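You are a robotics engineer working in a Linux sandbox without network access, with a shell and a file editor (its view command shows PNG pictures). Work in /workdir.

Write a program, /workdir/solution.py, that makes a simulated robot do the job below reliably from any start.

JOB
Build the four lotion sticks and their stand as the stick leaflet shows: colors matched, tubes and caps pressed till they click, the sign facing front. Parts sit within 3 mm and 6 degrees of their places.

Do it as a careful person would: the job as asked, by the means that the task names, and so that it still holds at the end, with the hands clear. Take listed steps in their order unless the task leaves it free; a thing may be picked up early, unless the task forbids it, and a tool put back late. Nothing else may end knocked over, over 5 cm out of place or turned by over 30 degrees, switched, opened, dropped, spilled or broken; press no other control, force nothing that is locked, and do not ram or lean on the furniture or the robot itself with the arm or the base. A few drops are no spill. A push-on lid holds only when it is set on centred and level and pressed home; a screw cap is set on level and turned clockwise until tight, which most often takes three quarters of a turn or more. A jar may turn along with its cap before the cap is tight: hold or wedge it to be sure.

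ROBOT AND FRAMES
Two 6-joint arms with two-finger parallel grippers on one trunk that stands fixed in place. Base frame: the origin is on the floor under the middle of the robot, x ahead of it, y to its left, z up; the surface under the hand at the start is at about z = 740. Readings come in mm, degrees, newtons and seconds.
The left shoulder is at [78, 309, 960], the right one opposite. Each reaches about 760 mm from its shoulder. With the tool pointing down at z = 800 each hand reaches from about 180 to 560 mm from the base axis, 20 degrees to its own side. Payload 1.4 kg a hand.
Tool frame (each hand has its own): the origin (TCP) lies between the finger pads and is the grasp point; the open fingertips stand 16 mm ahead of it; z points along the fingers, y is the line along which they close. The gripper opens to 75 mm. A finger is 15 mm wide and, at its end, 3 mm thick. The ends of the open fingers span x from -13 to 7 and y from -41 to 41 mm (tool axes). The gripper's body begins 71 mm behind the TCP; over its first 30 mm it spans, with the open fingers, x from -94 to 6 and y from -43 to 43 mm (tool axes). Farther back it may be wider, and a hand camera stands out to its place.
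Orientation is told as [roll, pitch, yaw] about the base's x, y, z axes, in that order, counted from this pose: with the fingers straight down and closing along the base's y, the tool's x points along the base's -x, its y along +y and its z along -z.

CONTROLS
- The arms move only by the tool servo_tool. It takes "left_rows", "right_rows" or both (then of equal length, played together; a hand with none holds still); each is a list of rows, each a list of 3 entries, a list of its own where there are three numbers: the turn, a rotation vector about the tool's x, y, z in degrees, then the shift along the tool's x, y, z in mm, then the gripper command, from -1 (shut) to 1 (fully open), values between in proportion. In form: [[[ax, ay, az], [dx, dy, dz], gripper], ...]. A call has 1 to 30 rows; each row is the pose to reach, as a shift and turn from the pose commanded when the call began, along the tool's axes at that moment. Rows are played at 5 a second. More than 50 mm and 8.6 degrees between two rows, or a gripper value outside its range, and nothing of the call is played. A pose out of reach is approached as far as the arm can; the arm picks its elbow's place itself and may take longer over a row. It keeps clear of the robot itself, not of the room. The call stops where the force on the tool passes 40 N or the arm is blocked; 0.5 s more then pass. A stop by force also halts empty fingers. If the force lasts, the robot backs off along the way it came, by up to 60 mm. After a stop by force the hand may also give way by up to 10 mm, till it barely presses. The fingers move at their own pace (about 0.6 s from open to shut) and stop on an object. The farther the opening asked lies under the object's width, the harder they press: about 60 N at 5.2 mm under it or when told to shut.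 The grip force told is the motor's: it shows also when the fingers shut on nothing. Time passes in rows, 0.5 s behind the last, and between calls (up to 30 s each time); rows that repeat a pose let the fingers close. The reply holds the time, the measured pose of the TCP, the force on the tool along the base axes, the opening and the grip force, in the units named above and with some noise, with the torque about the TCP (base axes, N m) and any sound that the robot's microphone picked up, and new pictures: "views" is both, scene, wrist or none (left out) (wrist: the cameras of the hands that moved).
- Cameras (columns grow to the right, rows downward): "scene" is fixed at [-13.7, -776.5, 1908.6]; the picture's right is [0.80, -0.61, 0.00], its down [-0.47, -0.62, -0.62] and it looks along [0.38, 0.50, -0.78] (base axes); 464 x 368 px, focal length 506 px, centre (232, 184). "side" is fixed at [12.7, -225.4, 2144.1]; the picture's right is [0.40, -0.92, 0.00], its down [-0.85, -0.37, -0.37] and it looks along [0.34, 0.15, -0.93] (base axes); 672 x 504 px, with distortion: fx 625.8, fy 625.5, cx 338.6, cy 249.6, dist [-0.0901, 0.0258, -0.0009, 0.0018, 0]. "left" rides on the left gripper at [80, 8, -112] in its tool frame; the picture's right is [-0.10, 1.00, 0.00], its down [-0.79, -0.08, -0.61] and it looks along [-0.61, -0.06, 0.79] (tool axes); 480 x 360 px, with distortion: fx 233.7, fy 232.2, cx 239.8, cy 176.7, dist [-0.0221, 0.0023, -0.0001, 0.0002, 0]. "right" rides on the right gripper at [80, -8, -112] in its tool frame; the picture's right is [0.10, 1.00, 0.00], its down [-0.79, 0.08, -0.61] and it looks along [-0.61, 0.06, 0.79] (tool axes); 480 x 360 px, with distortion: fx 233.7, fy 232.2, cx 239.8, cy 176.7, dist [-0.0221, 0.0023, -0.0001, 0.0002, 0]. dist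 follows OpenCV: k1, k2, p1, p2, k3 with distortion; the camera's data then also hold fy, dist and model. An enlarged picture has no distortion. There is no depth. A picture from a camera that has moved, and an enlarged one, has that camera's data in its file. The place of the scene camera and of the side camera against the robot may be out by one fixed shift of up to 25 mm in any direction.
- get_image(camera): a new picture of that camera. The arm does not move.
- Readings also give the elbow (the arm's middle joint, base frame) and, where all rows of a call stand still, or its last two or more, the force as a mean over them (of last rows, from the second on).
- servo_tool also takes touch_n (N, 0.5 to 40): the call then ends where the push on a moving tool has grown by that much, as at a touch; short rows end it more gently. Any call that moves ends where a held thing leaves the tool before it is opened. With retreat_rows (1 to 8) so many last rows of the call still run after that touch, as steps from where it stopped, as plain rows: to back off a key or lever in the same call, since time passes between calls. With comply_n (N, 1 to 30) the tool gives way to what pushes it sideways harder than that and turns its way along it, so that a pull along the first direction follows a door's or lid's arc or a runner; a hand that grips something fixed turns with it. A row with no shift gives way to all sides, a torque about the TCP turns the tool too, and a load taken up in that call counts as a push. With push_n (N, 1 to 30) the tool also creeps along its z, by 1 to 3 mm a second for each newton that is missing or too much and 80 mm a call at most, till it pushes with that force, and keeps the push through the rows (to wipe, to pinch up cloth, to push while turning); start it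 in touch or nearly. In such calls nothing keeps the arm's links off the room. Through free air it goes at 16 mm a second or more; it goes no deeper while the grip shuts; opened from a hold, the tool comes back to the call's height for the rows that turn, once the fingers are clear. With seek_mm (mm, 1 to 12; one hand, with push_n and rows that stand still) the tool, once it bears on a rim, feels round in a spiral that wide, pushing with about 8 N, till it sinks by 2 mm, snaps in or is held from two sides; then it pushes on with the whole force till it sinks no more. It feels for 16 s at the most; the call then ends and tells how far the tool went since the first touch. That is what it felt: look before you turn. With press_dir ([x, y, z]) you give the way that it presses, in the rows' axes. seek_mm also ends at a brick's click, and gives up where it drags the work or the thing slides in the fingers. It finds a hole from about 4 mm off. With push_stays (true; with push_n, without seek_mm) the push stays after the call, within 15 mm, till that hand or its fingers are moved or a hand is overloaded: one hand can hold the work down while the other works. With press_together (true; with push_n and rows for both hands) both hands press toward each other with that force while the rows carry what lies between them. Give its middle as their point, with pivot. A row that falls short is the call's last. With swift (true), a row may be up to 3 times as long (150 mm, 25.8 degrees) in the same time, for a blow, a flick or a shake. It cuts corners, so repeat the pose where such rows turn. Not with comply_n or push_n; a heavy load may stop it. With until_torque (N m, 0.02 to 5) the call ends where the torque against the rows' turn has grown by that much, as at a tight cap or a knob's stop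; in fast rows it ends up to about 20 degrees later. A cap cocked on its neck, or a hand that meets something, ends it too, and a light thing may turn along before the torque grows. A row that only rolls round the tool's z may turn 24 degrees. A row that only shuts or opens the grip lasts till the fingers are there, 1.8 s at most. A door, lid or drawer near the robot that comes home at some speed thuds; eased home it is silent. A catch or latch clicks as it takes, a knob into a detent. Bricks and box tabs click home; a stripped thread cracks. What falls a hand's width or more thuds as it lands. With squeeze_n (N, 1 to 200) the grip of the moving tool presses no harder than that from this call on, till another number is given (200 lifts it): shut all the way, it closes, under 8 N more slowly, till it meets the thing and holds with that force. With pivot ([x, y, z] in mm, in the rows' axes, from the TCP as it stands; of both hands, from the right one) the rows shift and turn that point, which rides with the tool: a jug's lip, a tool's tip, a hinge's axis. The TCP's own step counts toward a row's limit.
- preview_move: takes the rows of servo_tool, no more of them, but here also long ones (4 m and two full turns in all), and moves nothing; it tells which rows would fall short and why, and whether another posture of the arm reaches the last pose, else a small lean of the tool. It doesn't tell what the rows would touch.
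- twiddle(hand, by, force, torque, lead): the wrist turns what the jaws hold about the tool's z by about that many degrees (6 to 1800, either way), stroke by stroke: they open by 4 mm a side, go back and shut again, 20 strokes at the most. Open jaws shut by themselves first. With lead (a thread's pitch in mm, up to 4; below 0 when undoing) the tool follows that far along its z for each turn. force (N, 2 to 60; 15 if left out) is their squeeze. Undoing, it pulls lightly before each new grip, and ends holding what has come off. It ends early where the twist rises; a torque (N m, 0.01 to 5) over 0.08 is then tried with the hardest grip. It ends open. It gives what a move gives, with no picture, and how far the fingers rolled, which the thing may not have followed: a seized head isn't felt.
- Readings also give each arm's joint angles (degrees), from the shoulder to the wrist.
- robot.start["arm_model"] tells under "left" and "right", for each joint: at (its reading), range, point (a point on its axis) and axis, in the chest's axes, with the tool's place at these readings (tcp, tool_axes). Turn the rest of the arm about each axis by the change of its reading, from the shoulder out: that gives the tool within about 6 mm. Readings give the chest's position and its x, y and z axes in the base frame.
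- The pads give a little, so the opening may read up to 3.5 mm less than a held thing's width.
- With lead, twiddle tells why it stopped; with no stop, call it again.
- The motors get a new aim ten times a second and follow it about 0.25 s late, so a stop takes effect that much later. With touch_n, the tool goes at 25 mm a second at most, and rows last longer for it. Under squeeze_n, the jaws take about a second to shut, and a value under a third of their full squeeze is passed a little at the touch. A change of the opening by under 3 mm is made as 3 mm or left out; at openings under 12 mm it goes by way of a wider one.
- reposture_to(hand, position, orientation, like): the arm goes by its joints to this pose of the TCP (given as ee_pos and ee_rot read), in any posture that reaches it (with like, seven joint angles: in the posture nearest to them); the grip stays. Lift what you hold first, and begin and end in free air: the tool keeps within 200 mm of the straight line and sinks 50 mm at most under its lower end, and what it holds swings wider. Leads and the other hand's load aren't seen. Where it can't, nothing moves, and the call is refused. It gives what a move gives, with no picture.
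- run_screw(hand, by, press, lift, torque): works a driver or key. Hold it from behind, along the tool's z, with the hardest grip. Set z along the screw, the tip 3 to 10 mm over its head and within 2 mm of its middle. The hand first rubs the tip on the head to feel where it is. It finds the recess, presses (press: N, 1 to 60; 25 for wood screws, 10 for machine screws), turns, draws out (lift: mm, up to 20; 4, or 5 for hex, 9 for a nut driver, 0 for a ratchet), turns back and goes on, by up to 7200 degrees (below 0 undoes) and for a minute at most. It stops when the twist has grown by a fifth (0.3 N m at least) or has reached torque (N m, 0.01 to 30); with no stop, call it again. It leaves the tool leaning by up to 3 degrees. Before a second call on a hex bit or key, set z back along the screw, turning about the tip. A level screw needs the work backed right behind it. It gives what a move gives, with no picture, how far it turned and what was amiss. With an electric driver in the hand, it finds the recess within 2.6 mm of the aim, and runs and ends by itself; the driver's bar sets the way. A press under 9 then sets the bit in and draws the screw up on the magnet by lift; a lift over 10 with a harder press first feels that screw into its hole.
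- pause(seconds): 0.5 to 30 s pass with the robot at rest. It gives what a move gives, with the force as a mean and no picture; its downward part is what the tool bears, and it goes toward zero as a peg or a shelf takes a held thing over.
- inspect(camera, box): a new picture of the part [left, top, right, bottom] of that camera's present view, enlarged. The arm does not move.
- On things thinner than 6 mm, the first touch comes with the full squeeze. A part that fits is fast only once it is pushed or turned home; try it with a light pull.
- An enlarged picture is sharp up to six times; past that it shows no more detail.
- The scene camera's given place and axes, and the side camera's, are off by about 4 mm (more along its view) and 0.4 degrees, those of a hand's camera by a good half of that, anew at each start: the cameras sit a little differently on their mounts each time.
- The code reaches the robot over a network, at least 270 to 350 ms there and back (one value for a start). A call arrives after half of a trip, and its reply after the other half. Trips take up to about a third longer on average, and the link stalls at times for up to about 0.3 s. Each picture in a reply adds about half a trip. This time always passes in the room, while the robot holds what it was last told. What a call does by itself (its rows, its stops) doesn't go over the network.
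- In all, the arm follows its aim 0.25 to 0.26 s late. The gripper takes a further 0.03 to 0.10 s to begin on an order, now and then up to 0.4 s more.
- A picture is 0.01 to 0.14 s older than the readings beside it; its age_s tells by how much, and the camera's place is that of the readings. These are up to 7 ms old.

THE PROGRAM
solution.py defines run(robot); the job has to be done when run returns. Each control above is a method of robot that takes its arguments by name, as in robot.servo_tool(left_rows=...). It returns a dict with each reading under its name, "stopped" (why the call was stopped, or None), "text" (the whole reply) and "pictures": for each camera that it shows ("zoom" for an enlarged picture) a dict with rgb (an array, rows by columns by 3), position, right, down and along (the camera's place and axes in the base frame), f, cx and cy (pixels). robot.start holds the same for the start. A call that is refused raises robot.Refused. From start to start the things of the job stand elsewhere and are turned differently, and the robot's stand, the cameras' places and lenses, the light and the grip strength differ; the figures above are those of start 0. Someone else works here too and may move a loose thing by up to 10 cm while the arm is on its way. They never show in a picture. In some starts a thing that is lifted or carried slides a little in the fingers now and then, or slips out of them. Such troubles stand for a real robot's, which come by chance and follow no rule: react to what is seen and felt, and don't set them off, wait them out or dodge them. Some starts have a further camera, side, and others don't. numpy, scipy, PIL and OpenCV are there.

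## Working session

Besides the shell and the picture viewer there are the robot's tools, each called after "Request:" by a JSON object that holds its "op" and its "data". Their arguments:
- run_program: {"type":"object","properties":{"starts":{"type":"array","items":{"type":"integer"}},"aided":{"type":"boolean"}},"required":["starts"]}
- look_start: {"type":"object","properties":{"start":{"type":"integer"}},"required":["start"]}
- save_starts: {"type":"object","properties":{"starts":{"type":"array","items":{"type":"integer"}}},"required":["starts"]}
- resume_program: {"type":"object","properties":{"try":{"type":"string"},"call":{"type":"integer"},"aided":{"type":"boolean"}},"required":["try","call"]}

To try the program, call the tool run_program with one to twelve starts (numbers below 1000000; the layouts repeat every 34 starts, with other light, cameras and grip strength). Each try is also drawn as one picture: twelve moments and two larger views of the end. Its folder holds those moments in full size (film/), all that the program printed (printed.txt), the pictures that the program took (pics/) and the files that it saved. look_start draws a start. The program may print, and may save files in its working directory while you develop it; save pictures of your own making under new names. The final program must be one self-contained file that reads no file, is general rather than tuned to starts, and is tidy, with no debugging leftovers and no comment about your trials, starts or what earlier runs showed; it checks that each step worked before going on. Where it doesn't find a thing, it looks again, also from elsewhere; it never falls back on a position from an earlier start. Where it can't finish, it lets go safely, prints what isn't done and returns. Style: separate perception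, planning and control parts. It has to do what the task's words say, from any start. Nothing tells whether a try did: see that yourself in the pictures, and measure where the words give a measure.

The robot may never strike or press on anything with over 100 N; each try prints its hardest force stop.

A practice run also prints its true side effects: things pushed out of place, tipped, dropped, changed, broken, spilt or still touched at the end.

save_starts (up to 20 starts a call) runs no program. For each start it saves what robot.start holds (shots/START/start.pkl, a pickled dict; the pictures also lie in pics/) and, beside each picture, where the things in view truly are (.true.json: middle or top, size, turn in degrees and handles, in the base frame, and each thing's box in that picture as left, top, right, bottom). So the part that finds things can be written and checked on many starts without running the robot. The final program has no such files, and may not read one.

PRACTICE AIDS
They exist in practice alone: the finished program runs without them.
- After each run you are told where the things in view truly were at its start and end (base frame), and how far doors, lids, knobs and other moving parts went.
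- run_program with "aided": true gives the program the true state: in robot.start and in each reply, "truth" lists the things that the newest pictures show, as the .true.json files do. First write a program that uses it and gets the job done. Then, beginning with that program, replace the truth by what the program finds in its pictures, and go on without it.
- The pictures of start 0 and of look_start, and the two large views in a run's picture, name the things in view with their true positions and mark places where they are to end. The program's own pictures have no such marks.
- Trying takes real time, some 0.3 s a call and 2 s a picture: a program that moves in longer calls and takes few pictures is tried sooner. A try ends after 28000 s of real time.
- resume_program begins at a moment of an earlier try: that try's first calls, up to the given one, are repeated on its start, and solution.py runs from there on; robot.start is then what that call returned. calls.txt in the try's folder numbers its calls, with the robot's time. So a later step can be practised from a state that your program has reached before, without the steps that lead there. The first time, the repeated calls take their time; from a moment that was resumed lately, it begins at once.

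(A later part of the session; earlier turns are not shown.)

```bash
cd /workdir && wc -l src/*.py && cat src/10_geometry.py src/15_kinematics.py src/20_shapes.py
```

```text
  101 src/10_geometry.py
   76 src/15_kinematics.py
  263 src/20_shapes.py
  178 src/30_vision.py
   86 src/32_search.py
  293 src/35_world.py
  161 src/40_planning.py
  250 src/42_handling.py
  147 src/50_control.py
  176 src/55_looking.py
  338 src/60_building.py
 2069 total
import functools
import itertools
from collections import namedtuple

import cv2
import numpy as np
from scipy.linalg import block_diag
from scipy.sparse import coo_matrix
from scipy.sparse.csgraph import dijkstra
from scipy.spatial import ConvexHull, cKDTree
from scipy.spatial.distance import cdist
from scipy.spatial.transform import Rotation

# ======================================================================================
# Geometry: poses are 4 x 4 matrices, lengths are in mm, angles in degrees
# ======================================================================================

X, Y, Z = np.eye(3)


def shift(*offset):
    pose = np.eye(4)
    pose[:3, 3] = offset[0] if len(offset) == 1 else offset
    return pose


def turn(vector):
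    """The rotation by a rotation vector."""
    pose = np.eye(4)
    pose[:3, :3] = cv2.Rodrigues(np.radians(np.asarray(vector, float)))[0]
    return pose


def turn_of(pose):
    skew = np.array([pose[2, 1] - pose[1, 2], pose[0, 2] - pose[2, 0], pose[1, 0] - pose[0, 1]])
    angle = np.arctan2(length(skew), np.trace(pose[:3, :3]) - 1)
    if angle > 3:
        return Rotation.from_matrix(pose[:3, :3]).as_rotvec(degrees=True)
    return skew * np.degrees(angle) / (length(skew) + 1e-15)


def inverse(pose):
    result = np.eye(4)
    result[:3, :3] = pose[:3, :3].T
    result[:3, 3] = -pose[:3, :3].T @ pose[:3, 3]
    return result


def apply(pose, points):
    return np.asarray(points, float) @ pose[:3, :3].T + pose[:3, 3]


def nudge(pose, step, pivot=None):
    """The pose shifted by step[:3] and turned by step[3:] about its origin (outer axes)."""
    pivot = pose[:3, 3] if pivot is None else pivot
    return shift(pivot + step[:3]) @ turn(step[3:]) @ shift(-pivot) @ pose


def difference(goal, pose):
    """The step that nudges pose to goal."""
    return np.r_[goal[:3, 3] - pose[:3, 3], turn_of(goal @ inverse(pose))]


def cross(a, b):
    return a[..., [1, 2, 0]] * b[..., [2, 0, 1]] - a[..., [2, 0, 1]] * b[..., [1, 2, 0]]


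def lever(offset):
    """How a body's step (shift, turn) shows at a point `offset` away from the centre of the turn."""
    slopes = np.eye(6)
    slopes[:3, 3:] = np.radians(cross(np.eye(3), offset)).T
    return slopes


def unit(vectors):
    return vectors / (np.linalg.norm(vectors, axis=-1, keepdims=True) + 1e-12)


def length(vector):
    return float(np.linalg.norm(vector))


def wrap(angle):
    return (angle + 180.0) % 360.0 - 180.0


def bearing(vector):
    return float(np.degrees(np.arctan2(vector[1], vector[0])))


def lean(pose):
    """The angle between a pose's z axis and the vertical."""
    return float(np.degrees(np.arccos(np.clip(pose[2, 2], -1, 1))))


def standing(x, y, z, yaw=0.0):
    return shift(x, y, z) @ turn(Z * yaw)


def yaw_of(pose):
    return bearing(pose[:3, 0])


# ======================================================================================
# Kinematics
# ======================================================================================

DOWN = np.diag([-1.0, 1.0, -1.0, 1.0])
JOINTS = [0, 1, 3, 4, 5, 6]
WRIST = np.array([0.0, 0.0, -166.0])


def tool_pose(position, heading, tilt=0.0, roll=0.0):
    """Fingers down, then tilted forward towards the heading, then rolled about themselves."""
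    return shift(position) @ turn(Z * heading) @ turn(-Y * tilt) @ turn(Z * roll) @ DOWN


class Chain:
    """The joints of one arm."""

    def __init__(self, model, chest):
        self.rest = np.array(model["at"], float)[JOINTS]
        self.limits = np.array(model["range"], float)[JOINTS]
        self.points = apply(chest, np.array(model["point"], float)[JOINTS])
        self.axes = unit(np.array(model["axis"], float)[JOINTS] @ chest[:3, :3].T)
        tool = shift(model["tcp"])
        tool[:3, :3] = Rotation.from_matrix(np.array(model["tool_axes"]).T).as_matrix()
        self.tool = chest @ tool
        self.foot = self.points[0]

    def forward(self, angles):
        """The tool's pose, and the axis and a point of each joint."""
        pose, axes, points = np.eye(4), np.zeros((6, 3)), np.zeros((6, 3))
        for k, (axis, point) in enumerate(zip(self.axes, self.points)):
            axes[k], points[k] = pose[:3, :3] @ axis, pose[:3, :3] @ point + pose[:3, 3]
            joint = turn(axis * (angles[k] - self.rest[k]))
            joint[:3, 3] = point - joint[:3, :3] @ point
            pose = pose @ joint
        return pose @ self.tool, axes, points

    def jacobian(self, angles, at):
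        """How a point that rides with the tool shifts and turns for a degree of each joint."""
        _, axes, points = self.forward(angles)
        return np.vstack([np.radians(cross(axes, at - points)).T, axes.T])

    def refine(self, goal, angles, offsets=0.0):
        """The readings near `angles` that reach a pose when the joints are off by `offsets`, or None."""
        angles, scale = np.array(angles, float), np.array([1, 1, 1, 3, 3, 3])
        for _ in range(18):
            pose, axes, points = self.forward(angles + offsets)
            error = difference(goal, pose) * scale
            if length(error) < 0.02:
                return angles
            slopes = np.vstack([np.radians(cross(axes, pose[:3, 3] - points)).T, 3 * axes.T])
            step = np.linalg.solve(slopes.T @ slopes + 0.01 * np.eye(6), slopes.T @ error)
            angles = np.clip(angles + step * min(1, 35 / abs(step).max()), *self.limits.T)
        return None

    def solve(self, goal, offsets=0.0):
        """The readings that reach a pose, or None."""
        angles = np.array([self.axes[0, 2] * bearing(apply(goal, WRIST) - self.foot), 30, 85, 50, 90, 0])
        pose, axes, _ = self.forward(angles)
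        rest = inverse(pose) @ goal
        roll = bearing((rest[0, 0] + rest[1, 1], rest[1, 0] - rest[0, 1]))
        angles[5] = np.clip(roll * axes[5] @ pose[:3, 2], *self.limits[5])
        return self.refine(goal, angles, offsets)

    def bones(self, angles):
        """Points along the middle of the links: those up to the elbow, the forearm, and the hand with its camera."""
        tool, _, points = self.forward(angles)
        knots = [points[0] - 100 * Z, *points, *apply(tool, [(-45, 0, -80), (80, 0, -115)])]
        bones = np.linspace(knots[:-1], knots[1:], 10, axis=1)
        return [part.reshape(-1, 3) for part in np.split(bones, [3, 5])]

    def slack(self, angles):
        """How far the joints are from their ends and the elbow from being stretched."""
        return min((angles - self.limits[:, 0]).min(), (self.limits[:, 1] - angles).min(), (angles[2] - 18) / 2)

# ======================================================================================
# Perception 1: what the things look like
# ======================================================================================

TABLE_Z = 740.0
TRAY_Z = 745.0
COLOURS = ("purple", "green", "orange", "blue")

# Typical RGB of each material, lit from above and in shade, and how much its gloss varies its colour.
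MATERIALS = {
    "purple": ((140, 106, 195), (40, 35, 57), 0.35),
    "green": ((84, 150, 84), (30, 50, 33), 0.35),
    "orange": ((225, 135, 62), (64, 41, 21), 0.35),
    "blue": ((72, 132, 205), (24, 41, 59), 0.35),
    "pale purple": ((190, 176, 218), (77, 74, 92), 0.2),
    "pale green": ((180, 218, 162), (79, 98, 69), 0.2),
    "pale orange": ((221, 192, 136), (94, 80, 54), 0.2),
    "pale blue": ((161, 199, 219), (73, 95, 106), 0.2),
    "wood": ((175, 140, 90), (53, 48, 30), 0.25),
    "ochre": ((170, 138, 55), (66, 52, 16), 0.6),
    "paper": ((205, 210, 195), (65, 69, 61), 0.2),
    "grey": ((170, 180, 178), (65, 71, 68), 0.2),
    "tray": ((157, 176, 178), (83, 92, 93), 0.2),
    "mat": ((115, 146, 130), (62, 80, 71), 0.2),
}
MATERIAL = {name: index for index, name in enumerate(MATERIALS)}
HOLE = len(MATERIALS)
ANYTHING = HOLE + 1

# Points on visible edges: `across` leads from the `inner` material to the `outer` one, and
# `fade` is +1 where the outer side is the darker one, -1 where it is the lighter one.
Contour = namedtuple("Contour", "points along across inner outer fade")


def pick(contour, which):
    return Contour(*(field[which] for field in contour))


class Shape:
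    """A rigid model: edges between faces, round walls, and convex solids that hide things."""

    SPACING = 2.0

    def __init__(self):
        self.edges = []
        self.walls = []
        self.hulls = []
        self.skin = np.zeros((0, 3))

    def solid(self, points):
        points = np.array(points, float)
        hull = ConvexHull(points)
        self.hulls.append(hull.equations[np.unique(hull.equations.round(3), axis=0, return_index=True)[1]])
        skin = np.vstack([points, self.skin] + [np.linspace(a, b, int(length(a - b) / 6) + 2)
                                                for face in hull.simplices
                                                for a, b in itertools.combinations(points[face], 2)])
        self.skin = skin[np.unique(np.round(skin / 5), axis=0, return_index=True)[1]]
        self.middle = (skin.min(0) + skin.max(0)) / 2
        self.radius = np.linalg.norm(skin - self.middle, axis=1).max()
        return self

    def block(self, low, high):
        return self.solid(list(itertools.product(*zip(low, high))))

    def edge(self, points, along, normals, materials, across=None, convex=True, faint=False):
        first, second = (np.broadcast_to(n, points.shape) for n in normals)
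        if across is None:
            across = unit(second - first) * (1 if convex else -1)
        fields = [points, along, across, first, second,
                  [MATERIAL.get(m, m) for m in materials] + [convex + 2 * faint]]
        self.edges.append(np.hstack([np.broadcast_to(f, points.shape) for f in fields]))

    def line(self, start, end, normals, materials, across=None, margin=1.0):
        start, end = np.array(start, float), np.array(end, float)
        along = unit(end - start)
        count = max(2, int(length(end - start) / self.SPACING), min(int(1.5 * length(end - start)), 24))
        points = np.linspace(start + margin * along, end - margin * along, count)
        self.edge(points, along, normals, materials, across)

    def ring(self, radius):
        angles = np.linspace(0, 2 * np.pi, max(12, int(2 * np.pi * radius / 1.5)), endpoint=False)
        outward = np.stack([np.cos(angles), np.sin(angles), 0 * angles], 1)
        return outward, np.cross(Z, outward)

    def patch(self, middle, half_a, half_b, materials):
        """A flat rectangle of one material in another, facing along half_a x half_b."""
        middle, half_a, half_b = (np.array(v, float) for v in (middle, half_a, half_b))
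        normal = unit(np.cross(half_a, half_b))
        for out, side in ((half_a, half_b), (-half_a, half_b), (half_b, half_a), (-half_b, half_a)):
            self.line(middle + out - side, middle + out + side, (normal, normal), materials, unit(out))

    def box(self, low, high, material):
        bounds = np.array([low, high], float)
        for a, b in itertools.combinations(range(3), 2):
            for i, j in itertools.product((0, 1), repeat=2):
                start, end = bounds.copy()
                start[a] = end[a] = bounds[i, a]
                start[b] = end[b] = bounds[j, b]
                normals = (np.eye(3)[a] * (2 * i - 1), np.eye(3)[b] * (2 * j - 1))
                self.line(start, end, normals, (material, material))
        return self.block(low, high)

    def lathe(self, profile, faint=()):
        """A turned part from (radius, height, material from there on), bottom to top.

        Rims at the heights `faint` show only where they are part of the outline.
        """
        corners = np.array([point[:2] for point in profile], float)
        steps = unit(np.diff(corners, axis=0))
        normals = np.stack([steps[:, 1], -steps[:, 0]], 1)
        for k in range(1, len(profile) - 1):
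            outward, along = self.ring(corners[k, 0])
            faces = [outward * n[0] + Z * n[1] for n in normals[k - 1:k + 1]]
            across = unit(outward * (steps[k - 1, 0] + steps[k, 0]) + Z * (steps[k - 1, 1] + steps[k, 1]))
            self.edge(outward * corners[k, 0] + Z * corners[k, 1], along, faces,
                      (profile[k - 1][2], profile[k][2]), across, steps[k] @ normals[k - 1] < 1e-6,
                      corners[k, 1] in faint)
        for (r0, z0, material), (r1, z1, _) in zip(profile, profile[1:]):
            if r0 == r1 and z1 > z0:
                self.walls.append((r0, z0, z1, MATERIAL[material]))
                outward = self.ring(4.0)[0]
                self.solid(np.vstack([outward * r0 + Z * z0, outward * r0 + Z * z1]))
        return self

    def contour(self, eye, up):
        """The edges seen from `eye`; `eye` and the direction `up` are in the shape's axes."""
        if len(self.edges) > 1:
            self.edges = [np.vstack(self.edges)]
        points, along, across, first, second, kind = np.split(self.edges[0], 6, axis=1)
        sight = unit(eye - points)
        sees_first, sees_second = (sight * first).sum(1) > 0.03, (sight * second).sum(1) > 0.03
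        both = sees_first & sees_second & (kind[:, 2] < 2)
        outline = (sees_first ^ sees_second) & (kind[:, 2] % 2 > 0)
        fade = np.where(both, np.maximum(first @ up, 0) - np.maximum(second @ up, 0), 0)
        alike = kind[:, 0] == kind[:, 1]
        parts = [pick(Contour(points, along, np.where(both[:, None], across, unit(first + second)),
                              np.where(sees_first, kind[:, 0], kind[:, 1]).astype(int),
                              np.where(both, kind[:, 1], ANYTHING).astype(int),
                              np.where(alike, np.sign(fade), 0)),
                      outline | (both & (~alike | (abs(fade) > 0.5))))]
        distance = length(eye[:2])
        for radius, low, high, material in self.walls:
            if distance > radius + 1:
                heights = np.linspace(low + 0.7, high - 0.7, max(2, int((high - low) / 1.5)))[:, None]
                ones = np.ones(len(heights), int)
                for side in (-1, 1):
                    angle = np.arctan2(eye[1], eye[0]) + side * np.arccos(radius / distance)
                    outward = np.outer(ones, [np.cos(angle), np.sin(angle), 0])
                    parts.append(Contour(outward * radius + Z * heights, np.outer(ones, Z), outward,
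                                         ones * material, ones * ANYTHING, ones * 0.0))
        contour = Contour(*map(np.concatenate, zip(*parts)))
        return pick(contour, ~self.hides(contour.points, eye, -0.2))

    def hides(self, points, eye, margin):
        """Which points this shape, grown by the margin, hides from the eye."""
        hidden = np.zeros(len(points), bool)
        sight = unit(eye - points)
        near = np.flatnonzero(np.linalg.norm(cross(self.middle - points, sight), axis=1)
                              < self.radius + 2 * abs(margin))
        for planes in self.hulls if len(near) else ():
            height = points[near] @ planes[:, :3].T + planes[:, 3] - margin
            rate = sight[near] @ planes[:, :3].T
            reach = -height / np.where(abs(rate) < 1e-9, 1e-9, rate)
            enter = np.where(rate <= -1e-9, reach, -np.inf).max(1)
            leave = np.where(rate > -1e-9, reach, np.inf).min(1)
            hidden[near] |= (enter < leave) & (leave > max(0.0, 4 * margin))
        return hidden

    def gap(self, points):
        """About the distance of each point from the shape, below 0 inside it."""
        return np.min([(points @ p[:, :3].T + p[:, 3]).max(1) for p in self.hulls], axis=0)


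# The stand's axes: x along the row of wells from purple to blue, y to the back, z from its foot.
STAND_TOP = 30.0
WELL_DEPTH = 7.0
SOCKET_DEPTH = 19.0
POST_HEIGHT = 150.0
SLOT_FLOOR = 100.0
WELLS = {colour: np.array([58.0 * k - 87.0, -12.0]) for k, colour in enumerate(COLOURS)}
SOCKETS = (np.array([-100.0, 35.0]), np.array([100.0, 35.0]))


def stand_shape(top=STAND_TOP, well=15.8, socket=8.5, strip=0.3, label=27.2):
    shape = Shape().box((-130, -55, 0), (130, 55, top), "wood")
    outward, along = shape.ring(well)
    for colour, (x, y) in WELLS.items():
        shape.edge(outward * well + (x, y, top), along, (Z, Z), ("wood", ANYTHING), -outward)
        for side in (-1, 1):
            end = np.array([x + side * label, -42, top + strip])
            shape.line(end - 8.5 * Y, end + 8.5 * Y, (Z, Z), (colour, ANYTHING), side * X)
    for x, y in SOCKETS:
        shape.patch((x, y, top), X * socket, Y * socket, (HOLE, "wood"))
    return shape


def tray_shape(a=145.0, b=137.0, h=9.0):
    shape = Shape().block((-a, -b, 0), (a, b, TRAY_Z - TABLE_Z))
    for out, side in ((X * a, Y * b), (-X * a, Y * b), (Y * b, X * a), (-Y * b, X * a)):
        shape.line(out - side + Z * h, out + side + Z * h, (Z, Z), ("tray", "mat"), unit(out), 15)
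        shape.block(out - side, out + side - 7 * unit(out) + Z * h)
    return shape


def dial_shape(c, r=15.0, h=16.0, rb=11.5, hb=23.0, ch=0.9, rs=2.7, hs=51.0, top=55.0):
    return Shape().lathe([(0, 0, c), (r, 0, c), (r, h, c), (rb, h, c), (rb, hb - ch, c), (rb - ch, hb, c),
                          (rs, hb, c), (rs, hs, c), (1.0, top, c), (0, top, c)], [top])


def tube_shape(c, r=15.2, z1=9.5, z2=31.5, hn=42.0, rn=13.5, ri=12.55, h=52.0):
    return Shape().lathe([(0, 0, HOLE), (ri, 0, c), (r, 0, c), (r, z1, "paper"), (r, z2, c), (r, hn, c),
                          (rn, hn, c), (rn, h, c), (ri, h, HOLE), (0, h, HOLE)], [hn, h])


def refill_shape(c, r=11.45, z1=10.9, h=58.0):
    c = "pale " + c
    return Shape().lathe([(0, 0, "grey"), (r, 0, "grey"), (r, z1, c), (r, h - 2, c), (r - 0.8, h, c), (0, h, c)], [h - 2])


def cap_shape(c, r=16.0, ch=1.4, ri=14.0, h=30.0):
    return Shape().lathe([(0, 0, HOLE), (ri, 0, c), (r, 0, c), (r, h - ch, c), (r - ch, h, c), (0, h, c)])


def post_shape(a=8.0, h=POST_HEIGHT, slot=2.5, floor=SLOT_FLOOR, back=0.0):
    """The slot opens towards +x."""
    shape = Shape().box((-a, -a, 0), (a, a, h), "wood")
    shape.patch((a, 0, (h + floor) / 2), Y * slot, Z * (h - floor) / 2, (HOLE, "wood"))
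    shape.patch(((a + back) / 2, 0, h), X * (a - back) / 2, Y * slot, (HOLE, "wood"))
    return shape


def sign_shape(a=99.0, t=2.0, h=60.0, strip=11.8):
    """The text faces -y."""
    shape = Shape().block((-a, -t, 0), (a, t, h))
    shape.line((-a, -t, strip), (a, -t, strip), (-Y, -Y), ("ochre", "paper"), Z)
    shape.line((-a, -t, h), (a, -t, h), (-Y, Z), ("paper", ANYTHING))
    shape.line((-a, t, h), (a, t, h), (Y, Z), ("wood", "wood"))
    for side, band in ((-1, "ochre"), (1, "wood")):
        shape.line((-a, side * t, 0), (a, side * t, 0), (side * Y, -Z), (band, "wood"))
        shape.line((side * a, t, 0), (side * a, t, h), (Y, side * X), ("wood", "wood"))
        for low, high, face in ((0, strip, "ochre"), (strip, h, "paper")):
            shape.line((side * a, -t, low), (side * a, -t, high), (-Y, side * X), (face, "wood"))
    return shape


# The middle of the pads in the tool's axes.
PAD = np.array([-2.0, 0.0, 6.0])
# Sections of a finger: place along the tool's z, extent along x, thickness.
FINGER = ((16, -6, 5, 3), (0, -14, 6, 5), (-15, -28, 6, 8.5), (-30, -48, 6, 14), (-48, -88, 6, 22), (-66, -88, 6, 26))


@functools.lru_cache(None)
def hand_shape(opening):
    shape = Shape().block((-90, -48, -100), (-4, 48, -58)).block((-80, -35, -230), (-10, 35, -100))
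    for side in (-1, 1):
        for sections in zip(FINGER, FINGER[1:]):
            shape.solid([(x, side * (opening / 2 + y), z) for z, back, front, thick in sections
                         for x in (back, front) for y in (0, thick)])
    return shape


CAMERA_ARM = Shape().block((-15, -20, -135), (97, 20, -98))
```

```bash
cd /workdir && cat src/30_vision.py src/32_search.py
```

```text
# ======================================================================================
# Perception 2: fitting shapes to pictures
# ======================================================================================


def tone(rgb):
    """Colours as (red against green, blue against green, brightness), all logarithmic."""
    level = np.log(np.maximum(np.asarray(rgb, np.float32), 0) + 10)
    red, green, blue = level[..., 0], level[..., 1], level[..., 2]
    return np.stack([red - green, blue - green, (red + green + blue) / 3], -1)


TONES = tone([material[:2] for material in MATERIALS.values()])
GLOSS = np.array([material[2] for material in MATERIALS.values()], np.float32)
NEUTRAL = np.float32([-0.06, -0.02])
GLARE = tone((255, 255, 255))[2]
WARM, BOUNCE = np.float32([0.4, -0.92]), 0.25


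def likeness(tones, material, bounce=0.0):
    """How well colours suit a material, 0 to 1; the brightness counts for little.

    `bounce` is how far light thrown back by wood may tint the shaded sides.
    """
    known = np.minimum(material, HOLE - 1)
    lit, shaded, light = TONES[known, 0], TONES[known, 1], tones[..., 2]
    blend = np.clip((light - lit[..., 2]) / (shaded - lit)[..., 2], 0, 1)[..., None]
    glare = np.clip((light - GLARE) / 0.2 + 1, 0, 1)
    expected = ((lit + blend * (shaded - lit))[..., :2] - NEUTRAL) * (1 - glare[..., None])
    vivid = np.linalg.norm(expected, axis=-1)
    hue = (expected + 1e-4) / np.linalg.norm(expected + 1e-4, axis=-1, keepdims=True)
    off = tones[..., :2] - NEUTRAL - expected
    off = off - np.clip(off @ WARM, 0, bounce * np.minimum(1, 2 * blend[..., 0]))[..., None] * WARM
    noise = 0.035 + 0.1 * glare + 0.05 * np.clip(4.0 - light, 0, 1)
    paler = (off * hue).sum(-1) / (noise + GLOSS[known] * vivid)
    other = (off[..., 0] * hue[..., 1] - off[..., 1] * hue[..., 0]) / (noise + 0.12 * vivid)
    odd = np.maximum(0, np.maximum(shaded[..., 2] - 0.5 - light, light - lit[..., 2] - 0.4)) / 0.25
    return np.where(np.asarray(material) >= HOLE, 1, np.exp(-0.5 * (paler ** 2 + other ** 2 + odd ** 2)))


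class View:
    """A picture with its lens and the camera's pose as the robot tells it."""

    def __init__(self, picture, gain=(1.0, 1.0, 1.0)):
        balanced = np.minimum(picture["rgb"] * np.float32(gain) / min(gain), 255, dtype=np.float32)
        self.rgb = cv2.GaussianBlur(balanced, (0, 0), 0.6)
        self.size = np.array(self.rgb.shape[1::-1])
        self.focal = np.array([picture["f"], picture.get("fy", picture["f"])], float)
        self.centre = np.array([picture["cx"], picture["cy"]], float) - 0.5
        self.dist = np.array(picture.get("dist", np.zeros(5)), float)
        self.pose = shift(picture["position"])
        axes = np.stack([picture["right"], picture["down"], picture["along"]], 1)
        self.pose[:3, :3] = Rotation.from_matrix(axes).as_matrix()
        self.maps = {}

    def pixels(self, points):
        """Where points given in the camera's axes show."""
        depth = np.maximum(points[..., 2], 1.0)
        x, y = np.clip(points[..., 0] / depth, -1.6, 1.6), np.clip(points[..., 1] / depth, -1.6, 1.6)
        k1, k2, p1, p2, k3 = self.dist
        r2 = x * x + y * y
        radial = 1 + r2 * (k1 + r2 * (k2 + r2 * k3))
        bent = np.stack([x * radial + 2 * p1 * x * y + p2 * (r2 + 2 * x * x),
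                         y * radial + 2 * p2 * x * y + p1 * (r2 + 2 * y * y)], -1)
        return bent * self.focal + self.centre

    def rays(self, pixels):
        flat = ((np.asarray(pixels, float) - self.centre) / self.focal).reshape(-1, 1, 2)
        straight = cv2.undistortPoints(flat, np.eye(3), self.dist)[:, 0]
        return np.hstack([straight, np.ones((len(straight), 1))])

    def shows(self, pixels, margin=3):
        return ((pixels >= margin) & (pixels <= self.size - 1 - margin)).all(-1)

    def sample(self, pixels):
        return cv2.remap(self.rgb, pixels.astype(np.float32), None, cv2.INTER_LINEAR,
                         borderMode=cv2.BORDER_REPLICATE)

    def map(self, material):
        if material not in self.maps:
            self.maps[material] = likeness(tone(self.rgb), material).astype(np.float32)
        return self.maps[material]


def visible_contour(view, shape, pose, up, others):
    """A shape's edges in a view, and what share of all they are; poses and `up` are in the camera's axes."""
    contour = shape.contour(inverse(pose)[:3, 3], pose[:3, :3].T @ up)
    points = apply(pose, contour.points)
    keep = view.shows(view.pixels(points)) & (points[:, 2] > 20)
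    for other, where in others:
        back = inverse(where)
        keep[keep] = ~other.hides(apply(back, points[keep]), back[:3, 3], 1.0)
    return pick(contour, keep), keep.sum() / max(1, len(keep))


def trace(view, contour, pose):
    """The pixels of a contour, its normals in the picture, and each point's share of its length."""
    pixels, ahead, beside = (view.pixels(apply(pose, contour.points + 0.1 * step))
                             for step in (0, contour.along, contour.across))
    normals = unit((ahead - pixels)[:, ::-1] * (1, -1))
    normals *= np.sign(((beside - pixels) * normals).sum(1))[:, None]
    return pixels, normals, np.minimum(1.0, np.linalg.norm(ahead - pixels, axis=1) * 5)


def edge_candidates(view, contour, pixels, normals, reach, count=4):
    """For each contour point, the offsets of the edges near it and how well they suit it."""
    side = 8
    steps = np.arange(-2 * int(reach) - side, 2 * int(reach) + side + 1) * 0.5
    lines = pixels[:, None] + steps[None, :, None] * normals[:, None]
    beside = (normals[:, ::-1] * (1, -1))[:, None]
    profile = (view.sample(lines - beside) + view.sample(lines) + view.sample(lines + beside)) / 3

    def moved(values, by):
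        return values[:, side + by:values.shape[1] - side + by]

    before, peak, after = (np.linalg.norm(moved(profile, k + 2) - moved(profile, k - 2), axis=2) for k in (-1, 0, 1))
    contrast = peak / (moved(profile, 0).mean(2) + 30)
    weight = (peak >= before) & (peak > after) & view.shows(moved(lines, 0), 2)
    weight = weight * contrast ** 2 / (contrast ** 2 + 0.08 ** 2)
    tones, second = tone(profile), contour.outer[:, None]
    inner, outer = likeness(tones, contour.inner[:, None], BOUNCE), likeness(tones, second, BOUNCE)
    darker = moved(tones[..., 2], -4) - moved(tones[..., 2], 4)
    weight *= np.maximum(moved(inner, -4), moved(inner, -8)) * np.maximum(moved(outer, 4), moved(outer, 8))
    weight *= np.where(second == ANYTHING, 1 - 0.7 * moved(inner, 6) * np.exp(-(darker / 0.4) ** 2), 1)
    fade = contour.fade[:, None] + (second == HOLE) - (contour.inner[:, None] == HOLE) * 1.0
    weight *= np.where(fade == 0, 1, np.clip(darker * fade / 0.1, 0, 1))
    offsets = steps[side:-side] + 0.25 * (before - after) / np.minimum(before - 2 * peak + after, -1e-6)
    best = np.argsort(-weight, axis=1)[:, :count]
    return np.take_along_axis(offsets, best, 1), np.take_along_axis(weight, best, 1)


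# `support` tells for each shape what share of its visible contour lies on fitting edges,
# and `seen` what share of its contour is visible.
Fit = namedtuple("Fit", "values covariance support seen")
Layer = namedtuple("Layer", "view shape pose up")


def fit_shapes(layers_of, spread, hidden_by=(), reach=8, start=None):
    """Finds the values for which the layers, layers_of(values), lie on the pictures' edges.

    `spread` is the values' covariance about zero before looking. The shapes of one view hide each
    other; `hidden_by` lists further (shape, pose in the camera's axes) that only hide.
    """
    spread = np.asarray(spread, float)
    prior = np.linalg.inv(np.diag(spread ** 2) if spread.ndim == 1 else spread)
    values = np.zeros(len(prior)) if start is None else np.array(start, float)
    for radius in (reach, max(4, reach / 2), 3, 2):
        layers = layers_of(values)
        moved = [layers_of(values + 0.01 * step) for step in np.eye(len(values))]
        rows, seen = [], np.zeros(len(layers))
        for k, layer in enumerate(layers):
            others = [(o.shape, o.pose) for o in layers if o is not layer and o.view is layer.view]
            contour, seen[k] = visible_contour(*layer, others + list(hidden_by))
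            if len(contour.points):
                pixels, normals, share = trace(layer.view, contour, layer.pose)
                slopes = [0 * share if np.array_equal(m[k].pose, layer.pose) else
                          ((layer.view.pixels(apply(m[k].pose, contour.points)) - pixels) * normals).sum(1) / 0.01
                          for m in moved]
                rows.append((np.stack(slopes, 1), *edge_candidates(layer.view, contour, pixels, normals, radius),
                             share, np.full(len(share), k)))
        if not rows:
            return Fit(values, np.linalg.inv(prior), seen, seen)
        slopes, offsets, suits, share, owner = map(np.concatenate, zip(*rows))
        step = np.zeros(len(values))
        for width in np.geomspace(radius / 2, max(0.6, radius / 5), 6):
            pull = suits * np.exp(-0.5 * ((offsets - (slopes @ step)[:, None]) / width) ** 2)
            target = (pull * offsets).sum(1) / (pull.sum(1) + 1e-9)
            trust = pull.sum(1) / (pull.sum(1) + 0.15)
            weight = trust * share / (2.0 + width ** 2)
            information = slopes.T @ (slopes * weight[:, None]) + prior
            step = np.linalg.solve(information, slopes.T @ (weight * target) - prior @ values)
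        values = values + step
    close = suits * np.exp(-0.5 * (offsets - (slopes @ step)[:, None]) ** 2)
    support = np.bincount(owner, share * np.minimum(1, close.max(1) / 0.3), len(layers))
    support = support / (np.bincount(owner, share, len(layers)) + 6)
    return Fit(values, np.linalg.inv(information), support, seen)



def edge_map(view, inner, outer, direction, slack):
    """Where an edge from one material to another, in one of 16 directions, lies within `slack` pixels."""
    key = (inner, outer, direction, slack)
    if key not in view.maps:
        if "slopes" not in view.maps:
            scale = 4 * (view.rgb.mean(2, keepdims=True) + 30)
            across, down = (cv2.Sobel(view.rgb, -1, *order) / scale for order in ((1, 0), (0, 1)))
            view.maps["slopes"] = [(a * b).sum(2) for a, b in ((across, across), (across, down), (down, down))]
        xx, xy, yy = view.maps["slopes"]
        c, s = np.float32([np.cos(direction * np.pi / 8), np.sin(direction * np.pi / 8)])
        squared = np.maximum(0, c * c * xx + 2 * c * s * xy + s * s * yy - 4 * (s * s * xx - 2 * c * s * xy + c * c * yy))
        edges = squared / (squared + 0.08 ** 2)
        for material, by in ((inner, 2.5), (outer, -2.5)):
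            if material < HOLE:
                edges *= np.minimum(1, 2 * np.roll(view.map(material), (round(by * s), round(by * c)), (0, 1)))
        view.maps[key] = cv2.blur(cv2.dilate(edges, np.ones((slack + 1,) * 2, np.uint8)), (slack + 1,) * 2)
    return view.maps[key]


def slide(view, shape, pose, up, hidden_by, span):
    """The shift in the picture, up to `span` pixels, that best lays a shape on edges, and its score."""
    contour, seen = visible_contour(view, shape, pose, up, hidden_by)
    if len(contour.points) < 12:
        return np.zeros(2), 0.0
    contour = pick(contour, slice(None, None, 1 + len(contour.points) // 150))
    pixels, normals, share = trace(view, contour, pose)
    slack = int(np.clip(2 * round(np.ptp(pixels, axis=0).max() / 80), 2, 8))
    count = int(np.clip(span / slack, 1, 12))
    shifts = np.array(list(itertools.product(np.linspace(-span, span, 2 * count + 1), repeat=2)))
    places = np.clip(np.round(pixels[:, None] + shifts), 0, view.size - 1).astype(int)
    directions = np.round(np.arctan2(normals[:, 1], normals[:, 0]) * 8 / np.pi).astype(int) % 16
    scores = sum(weight * edge_map(view, *kind, slack)[place[:, 1], place[:, 0]]
                 for weight, place, *kind in zip(share, places, contour.inner, contour.outer, directions))
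    return shifts[scores.argmax()], scores.max() / (share.sum() + 3) * min(1.0, 0.3 + seen)


def slot_shade(view, pose):
    """How bright a post's top is, against beside it, where a pose in the camera's axes has the slot."""
    spots = apply(pose, [[(x, y + side, POST_HEIGHT) for x in (3, 4.5, 6) for y in (-0.8, 0, 0.8)]
                         for side in (0, -5.3, 5.3)])
    if unit(-spots[0, 0]) @ pose[:3, 2] < 0.2 or not view.shows(view.pixels(spots)).all():
        return 1.0
    slot, *beside = view.sample(view.pixels(spots)).mean((1, 2)) + 1
    return slot / min(beside)


def search(view, camera, shape, material, rests, allowed, hidden_by, taken):
    """Guesses (score, pose), best first, for a shape that rests in one of the poses `rests`.

    Each patch of its main material is tried with each way of resting; `allowed` tells which places
    count, and `taken` lists the points of other things of that material.
    """
    back, eye, up = inverse(camera), camera[:3, 3], camera[2, :3]

    def placed(rest, pixel):
        middle, ray = apply(rest, shape.middle), camera[:3, :3] @ view.rays(pixel)[0]
        return shift(eye + ray * (middle[2] - eye[2]) / min(ray[2], -0.05) - middle) @ rest

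    ground = [1.2 * view.map(MATERIAL[name]) for name in ("tray", "mat") if MATERIAL[name] != material]
    mask = np.uint8(view.map(material) > np.maximum(0.25, np.max(ground, axis=0)))
    for points in (apply(back, points) for points in taken):
        if points[:, 2].min() > 20:
            outline = cv2.convexHull(np.int32(np.round(view.pixels(points))))
            cv2.polylines(cv2.fillConvexPoly(mask, outline, 0), [outline], True, 0, 5)
    mask = cv2.morphologyEx(mask, cv2.MORPH_OPEN, np.ones((2, 2), np.uint8))
    _, _, stats, centres = cv2.connectedComponentsWithStats(mask)
    patches = []
    for (_, _, width, height, area), centre in zip(stats[1:], centres[1:]):
        middle = apply(placed(rests[0], centre), shape.middle)
        size = shape.radius * view.focal[0] / max(apply(back, middle)[2], 30)
        if area > max(8, 0.008 * size ** 2) and allowed(middle, shape.radius):
            patches.append((area, centre, size, max(width, height)))
    guesses = []
    for _, centre, size, extent in sorted(patches, key=lambda patch: -patch[0])[:8]:
        for rest in rests:
            offset, score = slide(view, shape, back @ placed(rest, centre), up, hidden_by, max(0.6 * size, 0.4 * extent))
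            guesses.append((score, rest, centre + offset, size))
    results = []
    for _, rest, pixel, size in sorted(guesses, key=lambda guess: -guess[0])[:12]:
        offset, score = slide(view, shape, back @ placed(rest, pixel), up, hidden_by, max(3, 0.12 * size))
        pose = placed(rest, pixel + offset)
        if allowed(apply(pose, shape.middle), 0):
            results.append((score, pose))
    return sorted(results, key=lambda result: -result[0])
```

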